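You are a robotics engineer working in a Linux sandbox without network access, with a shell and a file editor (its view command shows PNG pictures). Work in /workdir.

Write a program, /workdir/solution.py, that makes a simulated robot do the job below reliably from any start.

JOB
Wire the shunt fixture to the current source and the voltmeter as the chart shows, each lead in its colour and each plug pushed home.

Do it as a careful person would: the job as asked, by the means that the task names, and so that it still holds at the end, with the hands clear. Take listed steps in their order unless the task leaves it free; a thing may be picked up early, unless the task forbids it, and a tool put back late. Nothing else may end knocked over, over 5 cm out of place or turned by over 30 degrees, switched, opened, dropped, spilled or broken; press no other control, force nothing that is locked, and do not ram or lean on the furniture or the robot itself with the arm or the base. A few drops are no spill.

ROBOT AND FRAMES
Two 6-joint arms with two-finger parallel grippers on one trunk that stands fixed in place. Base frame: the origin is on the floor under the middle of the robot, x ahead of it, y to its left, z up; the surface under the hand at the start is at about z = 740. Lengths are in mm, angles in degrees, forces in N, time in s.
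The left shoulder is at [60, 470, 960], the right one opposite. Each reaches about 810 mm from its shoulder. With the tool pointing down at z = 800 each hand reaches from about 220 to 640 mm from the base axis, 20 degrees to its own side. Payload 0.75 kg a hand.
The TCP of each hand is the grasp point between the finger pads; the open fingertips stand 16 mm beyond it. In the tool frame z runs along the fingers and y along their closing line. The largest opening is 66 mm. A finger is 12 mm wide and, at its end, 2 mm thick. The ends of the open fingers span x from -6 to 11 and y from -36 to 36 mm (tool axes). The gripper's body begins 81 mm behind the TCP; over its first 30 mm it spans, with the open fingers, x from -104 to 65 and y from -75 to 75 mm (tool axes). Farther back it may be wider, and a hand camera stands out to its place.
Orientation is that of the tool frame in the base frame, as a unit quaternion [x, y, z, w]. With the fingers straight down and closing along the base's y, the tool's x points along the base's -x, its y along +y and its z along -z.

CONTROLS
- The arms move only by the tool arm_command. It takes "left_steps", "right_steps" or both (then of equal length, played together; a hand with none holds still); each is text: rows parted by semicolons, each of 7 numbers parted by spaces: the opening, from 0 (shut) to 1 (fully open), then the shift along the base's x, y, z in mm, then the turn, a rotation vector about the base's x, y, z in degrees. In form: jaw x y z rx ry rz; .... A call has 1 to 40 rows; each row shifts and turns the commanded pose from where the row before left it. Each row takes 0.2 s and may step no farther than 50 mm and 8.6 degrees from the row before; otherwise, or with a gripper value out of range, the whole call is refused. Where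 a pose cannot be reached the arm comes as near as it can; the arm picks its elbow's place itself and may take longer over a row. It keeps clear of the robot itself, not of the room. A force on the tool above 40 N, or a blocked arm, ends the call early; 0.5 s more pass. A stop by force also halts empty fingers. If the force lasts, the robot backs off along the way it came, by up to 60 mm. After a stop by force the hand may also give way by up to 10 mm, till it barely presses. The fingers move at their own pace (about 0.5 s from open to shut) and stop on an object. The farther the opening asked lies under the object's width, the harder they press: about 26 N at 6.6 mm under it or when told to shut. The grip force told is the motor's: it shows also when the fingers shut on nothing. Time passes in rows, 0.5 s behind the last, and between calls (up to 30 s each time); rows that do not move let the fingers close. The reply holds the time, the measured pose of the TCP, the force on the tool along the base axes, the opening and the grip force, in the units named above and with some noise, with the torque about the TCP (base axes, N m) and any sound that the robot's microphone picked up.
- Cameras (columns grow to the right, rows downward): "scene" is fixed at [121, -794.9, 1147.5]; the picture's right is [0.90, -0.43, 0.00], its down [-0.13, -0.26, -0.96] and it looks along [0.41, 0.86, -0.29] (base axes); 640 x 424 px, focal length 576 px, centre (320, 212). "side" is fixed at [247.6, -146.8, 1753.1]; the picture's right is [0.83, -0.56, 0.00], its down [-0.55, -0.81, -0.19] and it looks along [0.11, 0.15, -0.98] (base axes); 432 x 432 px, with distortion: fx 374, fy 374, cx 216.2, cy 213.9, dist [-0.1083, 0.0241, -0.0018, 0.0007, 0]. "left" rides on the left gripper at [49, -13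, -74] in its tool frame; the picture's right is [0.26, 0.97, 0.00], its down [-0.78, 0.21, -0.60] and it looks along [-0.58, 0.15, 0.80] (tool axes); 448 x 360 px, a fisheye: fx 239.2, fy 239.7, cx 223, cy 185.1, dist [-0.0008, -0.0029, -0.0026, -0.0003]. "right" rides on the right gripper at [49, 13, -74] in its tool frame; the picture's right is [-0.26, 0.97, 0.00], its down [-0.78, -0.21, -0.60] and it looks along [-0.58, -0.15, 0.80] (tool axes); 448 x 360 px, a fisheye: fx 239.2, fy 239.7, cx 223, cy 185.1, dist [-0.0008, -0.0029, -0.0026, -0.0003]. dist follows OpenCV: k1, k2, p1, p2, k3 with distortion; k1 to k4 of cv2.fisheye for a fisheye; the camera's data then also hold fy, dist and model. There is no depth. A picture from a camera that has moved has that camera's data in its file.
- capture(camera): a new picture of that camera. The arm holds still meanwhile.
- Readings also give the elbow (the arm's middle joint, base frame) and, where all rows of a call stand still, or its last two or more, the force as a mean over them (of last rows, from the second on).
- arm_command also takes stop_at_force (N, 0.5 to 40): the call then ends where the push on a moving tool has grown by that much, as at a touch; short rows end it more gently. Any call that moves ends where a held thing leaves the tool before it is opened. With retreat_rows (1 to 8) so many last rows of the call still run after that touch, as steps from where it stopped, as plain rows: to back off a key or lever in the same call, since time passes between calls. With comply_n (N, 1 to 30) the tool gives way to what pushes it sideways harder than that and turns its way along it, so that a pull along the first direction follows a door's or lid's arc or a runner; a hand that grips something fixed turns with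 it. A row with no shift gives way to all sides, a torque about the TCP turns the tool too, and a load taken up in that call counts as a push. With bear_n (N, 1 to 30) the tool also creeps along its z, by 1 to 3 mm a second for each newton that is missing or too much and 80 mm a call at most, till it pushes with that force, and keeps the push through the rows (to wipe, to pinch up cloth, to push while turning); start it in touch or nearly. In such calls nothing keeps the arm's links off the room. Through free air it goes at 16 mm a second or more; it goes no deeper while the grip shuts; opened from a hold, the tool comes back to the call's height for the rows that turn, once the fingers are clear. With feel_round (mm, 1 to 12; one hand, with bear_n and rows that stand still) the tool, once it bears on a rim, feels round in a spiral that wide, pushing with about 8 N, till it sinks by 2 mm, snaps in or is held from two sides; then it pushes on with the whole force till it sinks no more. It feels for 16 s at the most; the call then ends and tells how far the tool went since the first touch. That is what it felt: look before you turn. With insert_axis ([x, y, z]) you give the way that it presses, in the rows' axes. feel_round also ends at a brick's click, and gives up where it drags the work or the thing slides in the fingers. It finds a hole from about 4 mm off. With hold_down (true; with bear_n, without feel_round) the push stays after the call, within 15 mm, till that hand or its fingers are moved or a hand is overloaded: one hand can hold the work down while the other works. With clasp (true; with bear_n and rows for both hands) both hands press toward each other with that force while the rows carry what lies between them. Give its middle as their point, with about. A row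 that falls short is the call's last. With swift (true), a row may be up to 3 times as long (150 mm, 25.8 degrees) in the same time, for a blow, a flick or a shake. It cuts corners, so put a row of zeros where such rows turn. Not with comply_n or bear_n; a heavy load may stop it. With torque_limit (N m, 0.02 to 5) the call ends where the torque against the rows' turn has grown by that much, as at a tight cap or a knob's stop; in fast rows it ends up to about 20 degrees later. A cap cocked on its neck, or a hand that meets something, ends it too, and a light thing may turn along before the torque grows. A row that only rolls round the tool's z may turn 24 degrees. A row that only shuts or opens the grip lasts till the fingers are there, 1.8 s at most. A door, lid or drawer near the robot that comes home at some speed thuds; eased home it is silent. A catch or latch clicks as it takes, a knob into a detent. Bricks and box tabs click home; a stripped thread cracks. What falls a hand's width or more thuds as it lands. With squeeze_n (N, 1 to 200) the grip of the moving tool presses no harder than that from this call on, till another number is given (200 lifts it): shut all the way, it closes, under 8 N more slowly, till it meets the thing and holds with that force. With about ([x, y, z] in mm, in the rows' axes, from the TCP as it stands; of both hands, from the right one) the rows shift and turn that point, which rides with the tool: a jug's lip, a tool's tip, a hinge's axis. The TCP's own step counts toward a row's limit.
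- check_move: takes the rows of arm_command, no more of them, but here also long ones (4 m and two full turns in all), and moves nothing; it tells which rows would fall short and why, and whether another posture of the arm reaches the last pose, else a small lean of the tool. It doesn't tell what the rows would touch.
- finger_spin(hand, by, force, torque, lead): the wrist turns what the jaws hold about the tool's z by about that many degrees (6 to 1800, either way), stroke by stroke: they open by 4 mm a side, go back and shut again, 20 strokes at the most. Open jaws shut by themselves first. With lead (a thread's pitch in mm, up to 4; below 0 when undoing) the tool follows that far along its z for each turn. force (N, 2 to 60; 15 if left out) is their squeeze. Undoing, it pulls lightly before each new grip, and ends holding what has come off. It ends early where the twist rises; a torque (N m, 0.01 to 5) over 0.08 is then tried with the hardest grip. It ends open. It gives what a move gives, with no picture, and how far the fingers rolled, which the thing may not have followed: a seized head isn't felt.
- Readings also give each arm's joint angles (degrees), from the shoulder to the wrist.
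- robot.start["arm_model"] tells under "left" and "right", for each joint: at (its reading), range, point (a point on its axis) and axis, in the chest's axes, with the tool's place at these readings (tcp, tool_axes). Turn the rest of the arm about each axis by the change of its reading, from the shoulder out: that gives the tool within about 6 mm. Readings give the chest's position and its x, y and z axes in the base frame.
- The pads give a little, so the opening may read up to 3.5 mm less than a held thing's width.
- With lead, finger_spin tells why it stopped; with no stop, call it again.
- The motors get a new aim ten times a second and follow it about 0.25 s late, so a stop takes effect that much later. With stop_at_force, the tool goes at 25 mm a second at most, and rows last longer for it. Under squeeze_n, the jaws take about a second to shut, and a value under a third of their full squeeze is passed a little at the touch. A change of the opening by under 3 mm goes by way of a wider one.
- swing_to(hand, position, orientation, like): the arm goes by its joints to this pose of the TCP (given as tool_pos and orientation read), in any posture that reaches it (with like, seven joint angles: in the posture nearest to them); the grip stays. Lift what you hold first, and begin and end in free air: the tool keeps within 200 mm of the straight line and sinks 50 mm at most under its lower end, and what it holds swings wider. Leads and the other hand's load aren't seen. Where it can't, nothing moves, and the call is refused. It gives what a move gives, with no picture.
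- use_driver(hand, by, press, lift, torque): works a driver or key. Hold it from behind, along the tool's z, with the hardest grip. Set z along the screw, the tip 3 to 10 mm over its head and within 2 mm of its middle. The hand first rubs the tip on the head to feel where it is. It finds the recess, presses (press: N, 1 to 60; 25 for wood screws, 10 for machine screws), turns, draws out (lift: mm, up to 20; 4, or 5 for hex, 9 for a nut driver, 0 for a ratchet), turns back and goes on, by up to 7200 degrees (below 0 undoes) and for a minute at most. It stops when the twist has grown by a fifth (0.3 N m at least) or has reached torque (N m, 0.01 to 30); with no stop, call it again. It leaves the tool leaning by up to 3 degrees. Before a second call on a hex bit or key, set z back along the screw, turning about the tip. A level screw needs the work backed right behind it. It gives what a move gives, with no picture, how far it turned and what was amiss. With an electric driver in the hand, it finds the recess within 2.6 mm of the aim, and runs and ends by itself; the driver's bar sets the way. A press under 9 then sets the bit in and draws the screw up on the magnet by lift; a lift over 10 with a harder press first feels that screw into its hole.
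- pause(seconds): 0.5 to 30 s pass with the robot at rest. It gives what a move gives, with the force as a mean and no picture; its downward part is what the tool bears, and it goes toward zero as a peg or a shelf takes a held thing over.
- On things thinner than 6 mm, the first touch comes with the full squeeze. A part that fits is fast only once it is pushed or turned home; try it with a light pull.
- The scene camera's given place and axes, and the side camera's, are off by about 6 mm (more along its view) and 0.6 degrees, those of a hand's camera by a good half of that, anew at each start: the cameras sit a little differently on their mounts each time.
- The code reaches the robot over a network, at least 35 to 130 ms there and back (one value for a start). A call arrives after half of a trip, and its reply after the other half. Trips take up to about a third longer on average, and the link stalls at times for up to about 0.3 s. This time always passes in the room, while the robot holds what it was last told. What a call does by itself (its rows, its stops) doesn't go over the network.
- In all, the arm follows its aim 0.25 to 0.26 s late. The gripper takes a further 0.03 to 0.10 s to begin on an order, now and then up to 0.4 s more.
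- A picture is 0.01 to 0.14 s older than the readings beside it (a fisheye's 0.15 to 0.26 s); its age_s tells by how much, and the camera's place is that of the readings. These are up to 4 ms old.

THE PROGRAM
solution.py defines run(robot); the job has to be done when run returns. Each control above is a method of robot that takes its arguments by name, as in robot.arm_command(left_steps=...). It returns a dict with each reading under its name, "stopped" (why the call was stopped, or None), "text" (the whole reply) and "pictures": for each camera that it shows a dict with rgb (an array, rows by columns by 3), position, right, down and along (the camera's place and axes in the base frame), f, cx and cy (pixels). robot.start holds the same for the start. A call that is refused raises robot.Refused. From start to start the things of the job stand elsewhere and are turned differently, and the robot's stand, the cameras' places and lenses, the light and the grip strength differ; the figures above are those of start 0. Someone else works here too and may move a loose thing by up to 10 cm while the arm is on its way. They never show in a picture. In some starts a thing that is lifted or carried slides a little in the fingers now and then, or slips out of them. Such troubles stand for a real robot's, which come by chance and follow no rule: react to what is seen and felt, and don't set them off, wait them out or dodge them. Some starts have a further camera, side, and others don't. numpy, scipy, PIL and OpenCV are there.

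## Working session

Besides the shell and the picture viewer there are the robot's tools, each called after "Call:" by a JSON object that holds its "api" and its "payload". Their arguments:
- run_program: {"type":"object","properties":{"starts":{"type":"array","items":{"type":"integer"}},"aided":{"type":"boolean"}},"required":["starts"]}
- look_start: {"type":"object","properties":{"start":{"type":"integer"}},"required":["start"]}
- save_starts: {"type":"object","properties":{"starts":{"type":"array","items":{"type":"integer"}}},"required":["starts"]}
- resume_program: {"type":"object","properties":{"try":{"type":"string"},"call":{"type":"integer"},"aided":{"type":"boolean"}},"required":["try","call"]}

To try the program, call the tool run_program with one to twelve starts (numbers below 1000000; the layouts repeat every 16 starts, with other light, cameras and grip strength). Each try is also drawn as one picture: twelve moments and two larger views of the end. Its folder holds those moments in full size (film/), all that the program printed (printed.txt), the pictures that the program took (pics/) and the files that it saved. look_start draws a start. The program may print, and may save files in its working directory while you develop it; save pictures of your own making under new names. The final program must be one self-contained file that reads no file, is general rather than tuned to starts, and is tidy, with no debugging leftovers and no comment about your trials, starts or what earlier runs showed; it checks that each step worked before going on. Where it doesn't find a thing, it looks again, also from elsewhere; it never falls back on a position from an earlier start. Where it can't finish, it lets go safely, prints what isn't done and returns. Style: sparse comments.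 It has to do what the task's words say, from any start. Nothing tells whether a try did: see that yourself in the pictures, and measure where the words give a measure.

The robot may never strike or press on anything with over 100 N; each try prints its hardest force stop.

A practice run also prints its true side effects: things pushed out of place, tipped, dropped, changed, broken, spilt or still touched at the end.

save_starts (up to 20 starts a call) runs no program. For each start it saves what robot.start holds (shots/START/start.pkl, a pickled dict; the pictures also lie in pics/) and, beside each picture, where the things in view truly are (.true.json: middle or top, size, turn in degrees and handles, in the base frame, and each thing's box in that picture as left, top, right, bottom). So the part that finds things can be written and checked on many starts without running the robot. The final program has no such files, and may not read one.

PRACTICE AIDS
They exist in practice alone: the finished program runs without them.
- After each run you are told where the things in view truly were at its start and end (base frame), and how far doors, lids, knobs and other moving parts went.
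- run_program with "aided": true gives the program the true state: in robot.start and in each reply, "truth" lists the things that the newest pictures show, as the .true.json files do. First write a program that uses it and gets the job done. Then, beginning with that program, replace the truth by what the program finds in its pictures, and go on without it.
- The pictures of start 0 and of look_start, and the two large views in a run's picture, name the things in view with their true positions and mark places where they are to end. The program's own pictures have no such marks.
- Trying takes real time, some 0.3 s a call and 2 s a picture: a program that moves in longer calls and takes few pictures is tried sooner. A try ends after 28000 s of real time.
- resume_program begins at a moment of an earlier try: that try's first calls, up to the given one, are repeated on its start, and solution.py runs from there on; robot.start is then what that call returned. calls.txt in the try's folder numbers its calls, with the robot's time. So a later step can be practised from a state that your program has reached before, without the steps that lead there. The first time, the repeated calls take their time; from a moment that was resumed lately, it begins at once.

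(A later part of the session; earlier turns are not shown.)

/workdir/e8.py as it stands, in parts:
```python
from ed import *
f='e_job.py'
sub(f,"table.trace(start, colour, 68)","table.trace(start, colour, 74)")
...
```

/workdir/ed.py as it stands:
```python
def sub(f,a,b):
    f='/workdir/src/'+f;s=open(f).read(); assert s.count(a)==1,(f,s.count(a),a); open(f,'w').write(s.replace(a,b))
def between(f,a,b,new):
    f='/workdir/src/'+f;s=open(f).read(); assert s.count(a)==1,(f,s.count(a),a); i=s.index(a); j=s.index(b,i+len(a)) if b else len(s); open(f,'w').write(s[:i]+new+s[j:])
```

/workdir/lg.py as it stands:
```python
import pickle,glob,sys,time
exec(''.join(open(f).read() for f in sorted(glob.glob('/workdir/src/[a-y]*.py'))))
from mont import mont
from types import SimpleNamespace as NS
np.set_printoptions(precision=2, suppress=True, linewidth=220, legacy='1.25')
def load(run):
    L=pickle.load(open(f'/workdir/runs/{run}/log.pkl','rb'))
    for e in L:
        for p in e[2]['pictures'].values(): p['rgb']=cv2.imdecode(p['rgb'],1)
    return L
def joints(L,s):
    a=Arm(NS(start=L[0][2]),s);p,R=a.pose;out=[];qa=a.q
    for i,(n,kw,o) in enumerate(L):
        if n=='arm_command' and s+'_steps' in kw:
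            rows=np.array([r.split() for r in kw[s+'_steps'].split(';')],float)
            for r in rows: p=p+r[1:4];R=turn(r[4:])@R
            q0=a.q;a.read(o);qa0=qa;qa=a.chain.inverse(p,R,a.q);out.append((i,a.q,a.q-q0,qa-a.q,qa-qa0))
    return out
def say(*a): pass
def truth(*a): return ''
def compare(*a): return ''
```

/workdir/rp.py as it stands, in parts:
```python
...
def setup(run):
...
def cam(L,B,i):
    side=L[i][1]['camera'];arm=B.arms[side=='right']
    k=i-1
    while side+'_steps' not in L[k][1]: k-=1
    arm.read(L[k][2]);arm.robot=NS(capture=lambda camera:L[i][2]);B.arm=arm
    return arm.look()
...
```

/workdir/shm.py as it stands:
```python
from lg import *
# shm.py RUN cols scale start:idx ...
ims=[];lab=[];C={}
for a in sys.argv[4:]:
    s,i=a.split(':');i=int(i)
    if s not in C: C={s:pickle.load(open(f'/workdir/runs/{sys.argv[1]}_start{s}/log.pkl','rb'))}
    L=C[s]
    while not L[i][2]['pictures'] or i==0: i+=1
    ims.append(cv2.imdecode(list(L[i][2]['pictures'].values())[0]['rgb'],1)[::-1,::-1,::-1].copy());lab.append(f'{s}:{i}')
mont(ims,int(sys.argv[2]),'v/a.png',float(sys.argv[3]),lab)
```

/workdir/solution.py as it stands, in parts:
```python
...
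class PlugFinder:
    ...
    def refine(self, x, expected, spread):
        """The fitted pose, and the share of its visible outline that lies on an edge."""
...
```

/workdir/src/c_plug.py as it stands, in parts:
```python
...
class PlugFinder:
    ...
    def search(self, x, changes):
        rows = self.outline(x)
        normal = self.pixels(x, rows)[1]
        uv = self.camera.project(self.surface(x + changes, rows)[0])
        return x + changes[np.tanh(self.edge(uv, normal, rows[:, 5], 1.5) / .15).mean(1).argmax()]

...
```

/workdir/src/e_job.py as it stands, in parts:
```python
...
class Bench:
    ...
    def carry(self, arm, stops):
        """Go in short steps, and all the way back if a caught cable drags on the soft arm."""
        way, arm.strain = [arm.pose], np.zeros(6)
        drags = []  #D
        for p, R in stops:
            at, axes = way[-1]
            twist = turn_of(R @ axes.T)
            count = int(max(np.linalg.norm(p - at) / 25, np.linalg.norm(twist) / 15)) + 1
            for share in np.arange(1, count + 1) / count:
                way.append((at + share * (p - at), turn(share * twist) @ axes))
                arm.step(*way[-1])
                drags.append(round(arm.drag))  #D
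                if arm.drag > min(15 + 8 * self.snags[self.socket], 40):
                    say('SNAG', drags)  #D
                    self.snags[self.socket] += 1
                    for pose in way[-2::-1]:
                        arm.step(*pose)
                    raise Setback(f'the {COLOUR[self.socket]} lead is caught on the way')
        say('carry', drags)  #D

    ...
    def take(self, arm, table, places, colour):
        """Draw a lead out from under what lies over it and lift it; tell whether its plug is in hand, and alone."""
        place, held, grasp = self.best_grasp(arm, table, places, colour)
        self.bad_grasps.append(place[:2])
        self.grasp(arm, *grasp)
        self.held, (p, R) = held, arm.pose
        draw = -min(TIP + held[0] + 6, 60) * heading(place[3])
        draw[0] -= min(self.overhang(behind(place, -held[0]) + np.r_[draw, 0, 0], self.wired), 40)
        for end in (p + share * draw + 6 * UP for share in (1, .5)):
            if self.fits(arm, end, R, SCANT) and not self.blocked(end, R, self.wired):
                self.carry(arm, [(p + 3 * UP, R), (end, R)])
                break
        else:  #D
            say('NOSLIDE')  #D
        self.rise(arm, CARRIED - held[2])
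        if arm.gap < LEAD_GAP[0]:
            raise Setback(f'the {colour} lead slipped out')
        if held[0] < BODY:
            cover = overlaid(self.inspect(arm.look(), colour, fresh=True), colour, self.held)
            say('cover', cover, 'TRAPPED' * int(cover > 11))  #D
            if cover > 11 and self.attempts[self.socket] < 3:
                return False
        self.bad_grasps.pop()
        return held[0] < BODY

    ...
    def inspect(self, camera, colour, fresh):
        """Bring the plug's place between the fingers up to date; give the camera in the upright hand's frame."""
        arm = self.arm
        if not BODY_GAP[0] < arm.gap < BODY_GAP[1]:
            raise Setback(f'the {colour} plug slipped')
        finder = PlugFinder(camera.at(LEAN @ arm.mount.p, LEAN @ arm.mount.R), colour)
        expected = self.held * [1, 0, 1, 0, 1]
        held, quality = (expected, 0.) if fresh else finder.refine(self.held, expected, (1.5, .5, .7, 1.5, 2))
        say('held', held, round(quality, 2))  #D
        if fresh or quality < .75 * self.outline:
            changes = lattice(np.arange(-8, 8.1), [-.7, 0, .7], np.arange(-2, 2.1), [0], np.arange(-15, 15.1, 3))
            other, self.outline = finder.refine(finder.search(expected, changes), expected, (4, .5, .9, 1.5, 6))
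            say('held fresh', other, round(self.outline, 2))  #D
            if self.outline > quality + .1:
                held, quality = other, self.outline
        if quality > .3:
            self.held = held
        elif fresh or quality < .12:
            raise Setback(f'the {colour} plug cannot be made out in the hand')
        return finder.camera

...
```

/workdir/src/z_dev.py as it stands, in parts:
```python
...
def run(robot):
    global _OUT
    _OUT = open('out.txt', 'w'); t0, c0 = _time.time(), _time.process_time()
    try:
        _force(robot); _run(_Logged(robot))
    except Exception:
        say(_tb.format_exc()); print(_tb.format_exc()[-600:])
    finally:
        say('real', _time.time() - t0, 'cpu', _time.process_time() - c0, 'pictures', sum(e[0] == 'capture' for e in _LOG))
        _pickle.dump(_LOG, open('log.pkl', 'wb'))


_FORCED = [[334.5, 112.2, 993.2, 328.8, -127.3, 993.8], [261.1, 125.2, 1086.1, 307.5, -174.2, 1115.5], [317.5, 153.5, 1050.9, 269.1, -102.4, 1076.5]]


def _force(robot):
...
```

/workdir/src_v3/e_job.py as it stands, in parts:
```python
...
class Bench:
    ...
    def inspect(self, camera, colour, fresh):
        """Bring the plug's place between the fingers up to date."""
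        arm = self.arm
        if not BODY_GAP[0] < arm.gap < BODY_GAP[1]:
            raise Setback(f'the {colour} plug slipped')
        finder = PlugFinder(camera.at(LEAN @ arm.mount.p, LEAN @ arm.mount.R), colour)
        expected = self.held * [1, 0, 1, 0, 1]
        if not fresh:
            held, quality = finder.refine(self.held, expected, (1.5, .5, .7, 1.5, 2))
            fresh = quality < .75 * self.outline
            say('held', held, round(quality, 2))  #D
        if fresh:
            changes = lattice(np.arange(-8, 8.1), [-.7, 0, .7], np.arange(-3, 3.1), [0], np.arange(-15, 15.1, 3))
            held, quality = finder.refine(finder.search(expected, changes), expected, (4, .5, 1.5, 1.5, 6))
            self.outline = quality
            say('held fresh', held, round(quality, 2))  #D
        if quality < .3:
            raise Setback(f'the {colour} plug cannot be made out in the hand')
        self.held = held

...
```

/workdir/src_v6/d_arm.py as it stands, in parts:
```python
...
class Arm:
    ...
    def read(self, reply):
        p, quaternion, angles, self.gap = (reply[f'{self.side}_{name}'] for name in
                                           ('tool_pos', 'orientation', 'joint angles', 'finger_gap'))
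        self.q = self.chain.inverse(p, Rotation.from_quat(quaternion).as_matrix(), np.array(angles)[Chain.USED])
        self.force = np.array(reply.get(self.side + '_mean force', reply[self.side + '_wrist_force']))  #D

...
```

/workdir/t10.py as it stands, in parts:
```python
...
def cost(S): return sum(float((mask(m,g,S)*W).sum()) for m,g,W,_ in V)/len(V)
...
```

```bash
cd /workdir && for s in 31:A 31:PLUS 36:MINUS 36:D 29:VOLTS 29:B 3:D 37:COM; do echo == $s; grep -E "check ${s#*:} |push" runs/017_start${s%:*}/out.txt | grep -B2 "check ${s#*:} " | grep -v '^--' | cut -c1-140; done 2>&1 | head -70
```

```text
== 31:A
127 push 12 7.5 [10.19  0.26 -0.57] T [-18.    1.   -0.1] yaw -1 tilt 91 box [553.0, -10.0] 
128 push 14 9.5 [14.95  0.73 -0.57] T [-15.   -0.2  -0.1] yaw 0 tilt 91 box [553.0, -10.0] snap
134 check A [-0.79 -0.25 -0.07  0.04 -0.2 ] 0.83 T [-15.   -0.2  -1.1] yaw 1 tilt 91 box [553.0, -10.0]
466 push 12 7.5 [10.1  -1.06 -0.64] T [-19.   -1.   -0.1] yaw 1 tilt 89 box [553.0, 145.0] 
467 push 14 9.5 [13.95 -0.99 -0.61] T [-15.    0.   -0.1] yaw 1 tilt 89 box [553.0, 145.0] snap
486 check A [-0.91 -0.27 -0.06  0.4  -0.36] 0.83 T [-16.   -0.2  -0.1] yaw 1 tilt 90 box [554.0, -10.0]
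== 31:PLUS
81 push 12 7.5 [10.62 -0.01 -0.01] T [-19.    0.   -0.1] yaw 0 tilt 90 box [553.0, 145.0] 
82 push 14 9.5 [15.17  0.23 -0.17] T [-14.    0.   -0.1] yaw 0 tilt 90 box [553.0, 145.0] snap
88 check PLUS [2.07 0.02 0.11 0.67 0.45] 0.85 T [-14.    0.   -0.1] yaw 1 tilt 90 box [553.0, 145.0]
466 push 12 7.5 [10.1  -1.06 -0.64] T [-19.   -1.   -0.1] yaw 1 tilt 89 box [553.0, 145.0] 
467 push 14 9.5 [13.95 -0.99 -0.61] T [-15.    0.   -0.1] yaw 1 tilt 89 box [553.0, 145.0] snap
491 check PLUS [1.3  0.13 0.09 0.5  0.39] 0.81 T [-14.    0.   -0.1] yaw 0 tilt 90 box [553.0, 145.0]
== 36:MINUS
520 push 12 7.5 [10.06 -0.3  -0.09] T [-18.    0.5  -0.1] yaw 0 tilt 90 box [540.0, 97.0] 
521 push 14 9.5 [14.24 -0.52 -0.17] T [-14.    0.4  -0.1] yaw -1 tilt 91 box [540.0, 97.0] snap
527 check MINUS [ 2.09  0.25  0.1  -0.05  0.41] 0.39 T [-14.    0.4  -0.1] yaw 0 tilt 91 box [540.0, 97.0]
559 check MINUS [ 1.36  0.34  0.11 -0.01  0.32] 0.4 T [-14.    0.4  -0.1] yaw 0 tilt 91 box [540.0, 97.0]
== 36:D
472 push 14 11 [13.24  1.17 -1.01] T [-16.    0.   -0.1] yaw 0 tilt 89 box [553.0, -60.0] 
473 push 14 12.5 [15.91  0.07 -0.49] T [-16.    0.2   0.9] yaw -1 tilt 88 box [554.0, -60.0] snap
478 check D [-0.35  0.26 -0.1  -0.48 -0.3 ] 0.75 T [-16.    0.2  -0.1] yaw -1 tilt 89 box [554.0, -60.0]
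520 push 12 7.5 [10.06 -0.3  -0.09] T [-18.    0.5  -0.1] yaw 0 tilt 90 box [540.0, 97.0] 
521 push 14 9.5 [14.24 -0.52 -0.17] T [-14.    0.4  -0.1] yaw -1 tilt 91 box [540.0, 97.0] snap
540 check D [-0.35  0.34 -0.12 -0.44 -0.3 ] 0.79 T [-16.    0.2  -0.1] yaw -1 tilt 90 box [554.0, -60.0]
== 29:VOLTS
454 push 12 7.5 [10.77  0.39 -0.44] T [-18.7   0.7  -0.1] yaw -1 tilt 89 box [565.0, -167.0] 
455 push 14 9.5 [13.66  0.66 -0.51] T [-15.7   0.8  -0.1] yaw -1 tilt 90 box [565.0, -167.0] snap
461 check VOLTS [-0.24 -0.06 -0.01 -0.39 -0.05] 0.87 T [-15.7   0.8  -0.1] yaw -1 tilt 90 box [565.0, -167.0]
469 check VOLTS [-0.31 -0.   -0.01 -0.31 -0.12] 0.84 T [-15.7   0.8  -0.1] yaw -1 tilt 90 box [565.0, -167.0]
== 29:B
407 push 12 7.5 [10.14  0.19  0.21] T [-19.    0.   -0.1] yaw 0 tilt 89 box [553.0, -10.0] 
408 push 14 9.5 [14.12  0.56  0.01] T [-15.    0.   -0.1] yaw 0 tilt 89 box [553.0, -10.0] snap
414 check B [-0.02 -0.07 -0.06  0.15 -0.26] 0.86 T [-14.    0.   -0.1] yaw 0 tilt 89 box [553.0, -10.0]
454 push 12 7.5 [10.77  0.39 -0.44] T [-18.7   0.7  -0.1] yaw -1 tilt 89 box [565.0, -167.0] 
455 push 14 9.5 [13.66  0.66 -0.51] T [-15.7   0.8  -0.1] yaw -1 tilt 90 box [565.0, -167.0] snap
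476 check B [-0.05 -0.06 -0.08  0.19 -0.27] 0.82 T [-14.    0.   -0.1] yaw 0 tilt 90 box [553.0, -10.0]
== 3:D
414 push 14 11 [12.66  0.61  0.47] T [-18.    1.    0.9] yaw -2 tilt 87 box [553.0, -10.0] 
415 push 14 12.5 [13.06  0.65  0.09] T [-18.    1.    0.9] yaw -2 tilt 87 box [553.0, -10.0] 
421 check D [-3.68  0.26 -0.06 -1.42  0.02] 0.73 T [-18.    0.   -0.1] yaw -1 tilt 89 box [553.0, -10.0]
430 push 12 7.5 [10.21  1.    0.28] T [-18.    1.   -0.1] yaw -1 tilt 89 box [553.0, -10.0] 
431 push 14 9.5 [13.88  0.72  0.27] T [-14.    0.   -0.1] yaw -1 tilt 89 box [553.0, -10.0] snap
437 check D [ 0.35  0.51 -0.12 -0.75 -0.25] 0.78 T [-14.    0.   -0.1] yaw -1 tilt 89 box [553.0, -10.0]
474 push 12 7.5 [10.54 -1.3  -0.86] T [-18.   -1.   -0.1] yaw 1 tilt 90 box [552.0, 152.0] 
475 push 14 9.5 [13.84 -1.2  -0.84] T [-15.    0.   -0.1] yaw 0 tilt 90 box [552.0, 152.0] snap
488 check D [-0.19  0.19 -0.1  -1.03 -0.22] 0.77 T [-14.    0.   -0.1] yaw -1 tilt 90 box [553.0, -10.0]
== 37:COM
84 push 14 11 [10.7  -0.32 -2.84] T [-18.    1.   -3.1] yaw 0 tilt 96 box [553.0, -165.0] 
85 push 14 12.5 [11.12 -0.2  -2.99] T [-19.    1.   -3.1] yaw 0 tilt 96 box [554.0, -165.0] 
91 check COM [-4.18  0.21  0.07 -0.57  0.16] 0.8 T [-19.    1.   -0.1] yaw -1 tilt 90 box [554.0, -165.0]
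101 push 14 9.5 [10.34  0.23 -2.72] T [-18.    1.   -0.1] yaw -1 tilt 90 box [554.0, -165.0] 
102 push 14 11 [14.05 -0.13 -2.48] T [-15.    1.   -0.1] yaw 0 tilt 90 box [554.0, -165.0] snap
108 check COM [ 0.1   0.07  0.04 -0.16 -0.11] 0.88 T [-15.    1.   -0.1] yaw 0 tilt 90 box [554.0, -165.0]
479 push 12 7.5 [10.64 -0.3  -0.51] T [-18.    1.   -0.1] yaw -1 tilt 90 box [554.0, -165.0] 
480 push 14 9.5 [14.91 -0.39 -0.58] T [-14.    1.   -0.1] yaw -1 tilt 90 box [554.0, -165.0] snap
490 check COM [ 0.17  0.5   0.02 -1.45 -0.07] 0.83 T [-14.    1.   -0.1] yaw -2 tilt 90 box [554.0, -165.0]
```

```bash
cd /workdir && grep -E 'SETBACK|=====|REDO|carry|SNAG|heard|grasp|cover|lay|spot|hover|held|down|grip|over' runs/017_start55/out.txt | awk '$1>=276 && $1<=330 ' | cut -c1-170 | head -22; echo;  grep -E 'SETBACK|=====|carry|SNAG|heard|grasp|cover|lay|spot|hover|held|down|grip' runs/017_start17/out.txt | awk '$1>=375 && $1<=449 ' | cut -c1-170; echo; grep -E 'SETBACK|=====|carry|SNAG|heard|grasp|cover|lay|spot|hover|held|FORW' runs/017_start54/out.txt | awk '$1>=257 && $1<=330 ' | cut -c1-170; python3 shm.py 017 3 1 55:278 55:303 17:408 17:425 54:260 54:273
```

```text
276 ===== COM [404.55 -14.54 745.87 -17.95  -1.09] right right
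280 hover [404.55 -14.54 745.87 -17.95  -1.09] 0 [[417.48, 32.49, 747.17, -17.0, -0.93, 0.88], [403.23, -13.25, 746.54, -17.7, -0.26, 0.76]]
280 grasp cost 1.28 yaw -18/-18 back 0 roll 0.0 room 11.4 11.4 pitch 0 landing 0
285 over [-0.96  2.79  3.03]
288 down [-0.77  2.78  3.22] 23.5
290 heard thud
290 grip [2.34 1.09 5.51] 2.3
290 SETBACK the fingers did not close on the lead alone
303 ===== COM [420.    33.64 745.51 -14.37  -5.15] right right
308 hover [420.    33.64 745.51 -14.37  -5.15] 0 [[414.61, 55.91, 746.28, 14.76, -3.27, 0.97], [418.26, 33.58, 746.45, -17.57, 0.81, 0.89]]
308 grasp cost 0.19 yaw -18/-18 back 0 roll 8.0 room 7.4 11.4 pitch 0 landing None
312 over [-1.11 -0.65 -0.77]
314 down [1.35 1.5  1.34] 19.3
316 grip [1.15 1.19 1.14] 11.2
319 carry [4, 3, 4]
321 held [  0.     0.   -12.65   0.     0.81] 0.0
321 held fresh [ -0.82   0.07 -13.17  -0.62  -0.14] 0.74
321 cover 0 

375 ===== D [408.17 147.97 745.95  33.17  -1.27] left right
378 hover [408.17 147.97 745.95  33.17  -1.27] 0 [[408.3, 147.53, 746.27, 32.02, -0.63, 0.84], [383.22, 188.6, 746.16, 31.47, -1.15, 0.7]]
378 grasp cost 0.00 yaw 32/32 back 4 roll 0.0 room 11.4 11.4 pitch 0 landing None
384 down [-1.42  1.02 -0.06] 22.3
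386 grip [-0.53  1.02  0.25] 10.7
389 carry [2, 1, 2]
391 held [  4.     0.   -11.42   0.    -0.63] 0.0
391 held fresh [  4.55  -0.09 -11.33   0.23  -1.24] 0.78
391 cover 0 
391 spot [394.   -84.   745.93 -15.     0.  ] -2.18 None
400 carry [3, 3, 4, 3, 2, 3, 3, 3, 3]
403 lay [394.   -84.   745.93 -15.     0.  ] -12.0 [-0.57  0.83  0.15] 10.7
413 hover [394.   -84.   745.93 -15.     0.  ] 0 [[394.81, -86.31, 745.91, -22.92, -5.4, 0.81]]
413 grasp cost 0.00 yaw -23/-23 back 4 roll 0.0 room 11.4 11.4 pitch 0 landing None
419 down [-0.87  0.38  0.99] 23.2
421 grip [-1.07  0.09  0.78] 10.8
424 carry [1, 3, 2]
426 held [  4.     0.   -11.44   0.    -5.4 ] 0.0
426 held fresh [  4.75  -0.11 -11.22   0.13  -6.27] 0.78
426 cover 0 
428 carry [2, 3]
429 held [  4.75  -0.   -11.22   0.    -6.27] 0.0
429 held fresh [  6.21  -0.85 -10.73  -0.01   6.22] 0.27
429 SETBACK the black plug cannot be made out in the hand
429 spot [410.   -84.   745.93  -1.07   0.  ] -1.85 [387.14 -70.53 745.93  -1.07   0.  ]
431 carry [1, 2]
434 lay [410.   -84.   745.93  -1.07   0.  ] 0.0 [ 0.5  -1.14  0.55] 10.8
449 ===== MINUS [369.47 163.94 745.94  51.49  -0.65] left left

257 ===== PLUS [371.19  -9.31 745.94   5.09  -0.05] left left
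262 hover [371.19  -9.31 745.94   5.09  -0.05] 0 [[371.36, -9.8, 745.48, 4.56, -0.02, 0.91], [373.29, -57.79, 745.79, 3.06, -1.73, 0.62]]
262 grasp cost 0.64 yaw 5/5 back 0 roll 0.0 room 11.4 7.4 pitch 0 landing 5
275 carry [3, 3, 11]
277 held [  0.     0.   -12.25   0.    -0.02] 0.0
277 held fresh [  5.48   0.22 -11.81  -0.52   3.76] 0.66
277 cover 0 
277 FORWARD [74.23  0.    0.  ] [ 34.53 121.41   0.  ]
280 SNAG [13, 14, 15]
283 SETBACK the red lead is caught on the way
283 spot [386.    12.   745.93   4.65   0.  ] -1.2 [344.64 -11.93 745.93   4.65   0.  ]
283 FORWARD [74.09  0.    0.  ] [41.5  24.21  1.11]
288 carry [2, 4, 3, 3, 2]
291 lay [386.    12.   745.93   4.65   0.  ] 0.0 [-0.4   1.27  0.32] 11.1
306 ===== PLUS [389.02   9.98 745.56  11.86  -2.8 ] left left
310 hover [389.02   9.98 745.56  11.86  -2.8 ] 0 [[388.96, 10.34, 745.37, 13.11, -0.7, 0.94], [379.95, -60.41, 746.36, -35.87, -0.2, 0.86]]
310 grasp cost 0.03 yaw 13/13 back 4 roll 0.0 room 11.4 11.4 pitch 0 landing None
321 carry [1, 2, 3]
323 held [  4.     0.   -12.31   0.    -0.7 ] 0.0
323 held fresh [  4.3    0.16 -11.79  -0.08  -0.69] 0.66
323 cover 0 
328 carry [1, 1, 2, 0, 2]
329 held [  4.3    0.   -11.79  -0.    -0.69] 0.0
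329 held fresh [  3.86   0.05 -11.33   0.42  -0.93] 0.72
```

View /workdir/v/a.png

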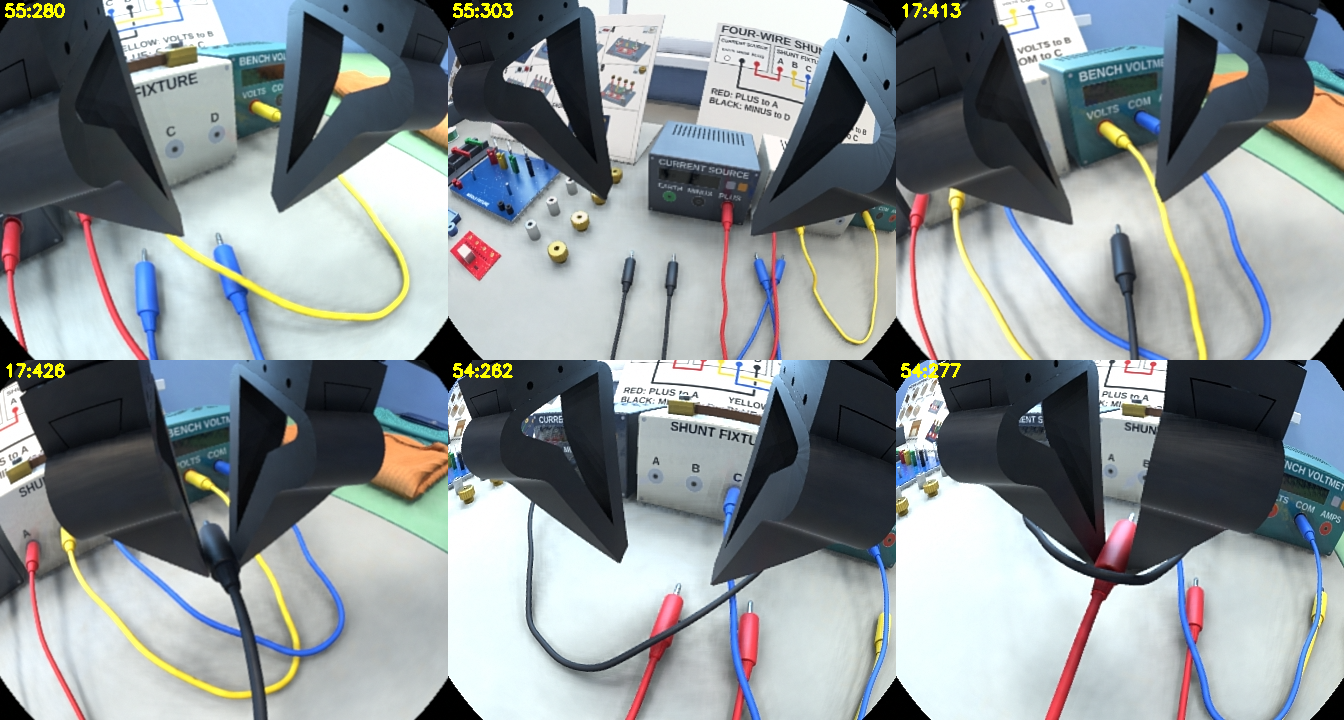

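```bash
cd /workdir && python3 - <<'E'
import re,glob,numpy as np
R=[]
for f in sum((glob.glob(f'runs/{r}_start*/out.txt') for r in('014','016','017')),[]):
    s=open(f).read()
    for m in re.finditer(r'grasp cost[^\n]*back (\d+) roll (\S+)[^\n]*\n(?:\d+ (?:over|heard)[^\n]*\n)*\d+ down \[(.*?)\] \S+\n((?:[^\n]*\n){4})',s):
        if int(m[1])<15: R.append((round(float(m[3].split()[2]),1),'SETBACK' in m[4]))
R.sort(reverse=True);print(len(R),[f'{z}{"F"*b}' for z,b in R[:45]],[z for z,b in R[45:] if b])
E
cat > t55.py <<'E'
from rp import *
def say(*a): print(*a)
for run,i,col,held in (('017_start17',429,'black',[4.75,-.11,-11.22,.13,-6.27]),('016_start26',665,'black',[4.51,-.33,-10.48,.04,-9.14]),('016_start26',452,'black',[4.61,-.24,-11.04,-.6,-5.18]),('016_start26',491,'black',[3.12,-.16,-10.89,-.44,-5.46]),('016_start8',91,'blue',[4,0,-11.5,0,0])):
    L,B,out=setup(run);c=cam(L,B,i);B.held=np.array(held);B.outline=5
    print(run,i);B.inspect(c,col,False);print(B.held)
E
python3 t55.py; grep -E '^(83|91|93) held' runs/016_start8/out.txt
```

```text
325 ['12.6F', '5.3F', '3.5', '3.2F', '3.2', '3.1', '3.1', '2.3', '2.3', '1.9', '1.9', '1.7', '1.6', '1.6', '1.6', '1.5', '1.5', '1.5', '1.5', '1.5', '1.5', '1.5', '1.5', '1.5', '1.4', '1.4', '1.4', '1.4', '1.4', '1.4', '1.4', '1.4', '1.4', '1.4', '1.4', '1.3', '1.3', '1.3', '1.3', '1.3', '1.3', '1.3', '1.3', '1.3', '1.3'] [0.4, 0.3]
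017_start17 429
[  4.64  -0.22 -11.1   -0.46  -6.59]
016_start26 665
[ 5.06 -0.79 -9.37  0.52  0.42]
016_start26 452
[  4.51  -0.1  -10.85  -0.31  -5.14]
016_start26 491
[  2.98  -0.06 -10.72  -0.33  -5.67]
016_start8 91
[  1.76   0.22 -12.2   -0.69   6.51]
83 held [  2.55   0.03 -13.16  -0.79   0.08] 0.72
91 held [  2.55   0.   -13.16  -0.     0.08] 0.0
91 held fresh [  2.29   0.08 -12.82  -0.6    7.48] 0.75
93 held [  1.92   0.1  -12.53  -0.74   6.96] 0.94
```

```bash
cd /workdir && rm -rf src_v7 && cp -r src src_v7 && python3 - <<'E'
from ed import *
f='e_job.py'
sub(f,'''        way, arm.strain = [arm.pose], np.zeros(6)
''','''        way, arm.strain = [arm.pose], arm.strain * (arm.drag > 7)
''')
sub(f,'''        self.held, (p, R) = held, arm.pose
''','''        self.held, arm.strain, (p, R) = held, np.zeros(6), arm.pose
''')
sub(f,'''        held, quality = (expected, 0.) if fresh else finder.refine(self.held, expected, (1.5, .5, .7, 1.5, 2))
''','''        held, quality = finder.refine(self.held, expected, (1.5, .5, .7, 1.5, 2))
''')
sub(f,'''            if self.outline > quality + .1:
                held, quality = other, self.outline
''','''            if self.outline > quality + (-.03 if fresh else .1):
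                held, quality = other, self.outline
            elif fresh:
                self.outline = quality
''')
between('z_dev.py','''

_FORCED =''',None,'')
sub('z_dev.py','_force(robot); ','')
E
python3 build.py final; awk 'length>120{print FILENAME":"FNR": "length}' solution.py | wc -l; awk 'length>120' src/[a-e]*.py | grep -v '#D$'; python3 - <<'E'
import cv2,numpy as np,json
ims=[]
for s in range(16):
    im=cv2.imread(f'/workdir/shots/{s}/pics/000_scene.png');ims.append(cv2.resize(im[90:260,60:330],None,fx=1.25,fy=1.25,interpolation=cv2.INTER_CUBIC))
cv2.imwrite('/workdir/v/a.png',np.vstack([np.hstack(ims[i:i+4]) for i in range(0,16,4)]))
E
```

```text
1544 lines
27
            trial = camera.at(np.array([-distance, 0, camera.p[2] - TABLE]), turn([0, 0, -yaw]) @ turn([roll, 0, 0]) @ camera.R)
    return [Box('CURRENT SOURCE', 135, (62, 70, 86), light, {'EARTH': (55, 130, 85), 'MINUS': black, 'PLUS': red}, True),
        """Visible outline points as rows: along, radius, angle from the camera, outward along, outward across, on pin."""
                           [-1, CABLE_RADIUS, CABLE_RADIUS, *NECK_RADII[::-1], RADIUS, RADIUS, PIN_RADIUS, PIN_RADIUS, -1])
                np.where(out_along == 0, axis, cos * across - sin * facing), out_along * axis + out_across * sin * across)
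            scores.append(sum(cv2.filter2D(image, -1, sum(w * part / part.sum() for part, w in parts).astype(np.float32))
        hidden, (u, v) = np.zeros_like(self.camera.clear), self.camera.project(self.points[covering]).round().astype(int).T
            fits = [max((finder.lying(x + [0, 0, 0, flip, 0], *rest) for rest in rests), key=second) for flip in (0, 180)]
                          for aside, bend in lattice(np.arange(-doubt, doubt + 1), np.arange(-5 - doubt, 6 + doubt, 8))])
            score = np.repeat(score, len(bends)) + sample(paint, (step[:, :3] - self.corner)[:, 1::-1]) - (bend / 25) ** 2
            keep = order[np.sort(np.unique((step[order] / [1, 1, 1, 4, 1]).round(), axis=0, return_index=True)[1])[:800]]
            crowd, room = min((self.taken[band & (side * r < room + 4.5)].sum() / 150 + .025 * (radius + 5.5 - room), room)
    """A place as the hand meets it when turned toward the instruments by up to angle; the fingers then turn the lead."""
                     if (roll := self.roll_for(arm, self.home(name), self.box_of[name].yaw, GRASP, choices)) is not None}
        return [solid for name in self.wired for solid in plug_solids(self.home(name), self.box_of[name].axes[:, 0], 12)]
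        """Top views of the table from before each instrument and then, as long as more are asked for, from elsewhere."""
            cost = 6. * self.blocked(*hand_pose(plug[:3], plug[3], 0, GRASP), [other]) + (self.overhang(plug, [other]) > 0)
                detour = abs(y - self.home(name)[1]) / 250 if near is None else np.hypot((x - near[0]) / 2, y - near[1]) / 22
                    return place, np.r_[back, 0, held[2] + raised, 0, place[4] - pitch], (p, R, left + right, back, *wedge)
        """A top view and the last stretch of a cable in it, followed from its plug or, if that is hidden, from its wired end."""
        start, steps = (np.r_[self.home(MATE[name]), self.box_of[MATE[name]].yaw, 0], 74) if plug is None else (plug, 24)
            for arm, skew in itertools.product(self.arms, (0, 40) if table.painted(place[None], colour)[0] > .5 else ()):
        self.take(arm, table, [(x, min(back - 25 + 5 * i, 130), CABLE_RADIUS, 0) for i, x in enumerate(path) if back + 5 * i > 60], colour)
        """Bring the pin just before its socket, by sight; give the socket's mouth and the roll, or None if it is off."""
            seen, match = max((box.align(box.relative(camera.nudged(np.r_[shift, 0, 0, 0])), 3, .7, slide=3 * (count < 2))
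            self.grasp(arm, *hand_pose(self.home(name) - out * box.axes[:, 0], box.yaw, rolls[arm], GRASP), 22, GRASP[0])
            if (stranded or self.attempts[name] > 3 * self.fished[name] + 2) and (self.fished[name] < 3 or len(plugs) < 2):
```

View /workdir/v/a.png

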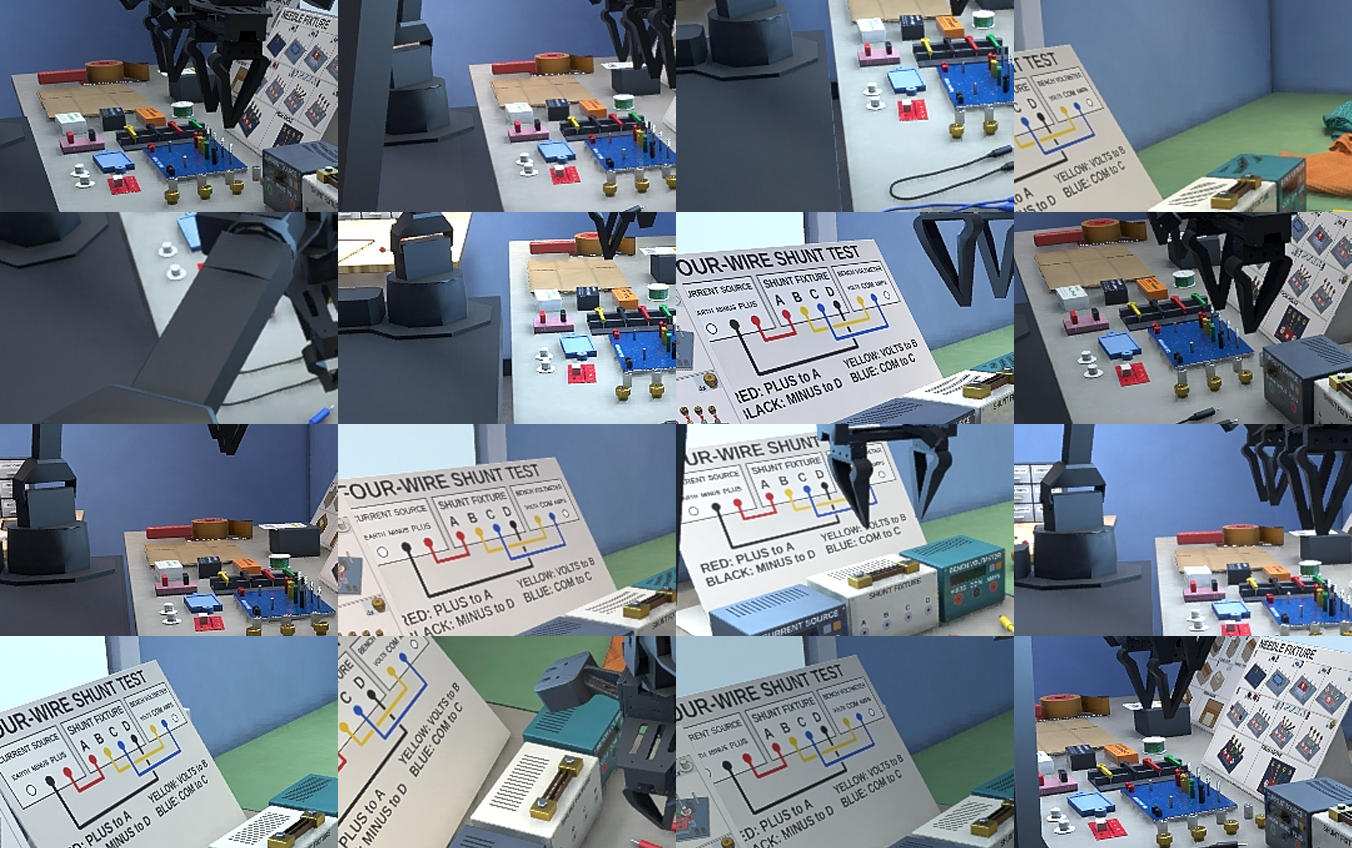

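```bash
cd /workdir && python3 - <<'E'
import glob,pickle,cv2,numpy as np,re
ims=[]
for lay in range(16):
    r=[r for r in sorted(glob.glob('runs/*_start*')) if int(r.split('start')[1])%16==lay and glob.glob(r+'/log.pkl') and r[5:8]!='015'][-1]
    L=pickle.load(open(r+'/log.pkl','rb'))
    i=int(re.search(r'(\d+) sight SHUNT',open(r+'/out.txt').read())[1])
    im=cv2.imdecode(list(L[i][2]['pictures'].values())[0]['rgb'],1)[::-1,::-1,::-1]
    im=cv2.resize(im[10:150,110:340].copy(),None,fx=1.5,fy=1.5,interpolation=cv2.INTER_CUBIC);cv2.putText(im,str(lay),(3,18),0,.6,(0,255,255),2);ims.append(im)
cv2.imwrite('v/a.png',np.vstack([np.hstack(ims[i:i+4]) for i in range(0,16,4)]))
E
```

```text
(no output)
```

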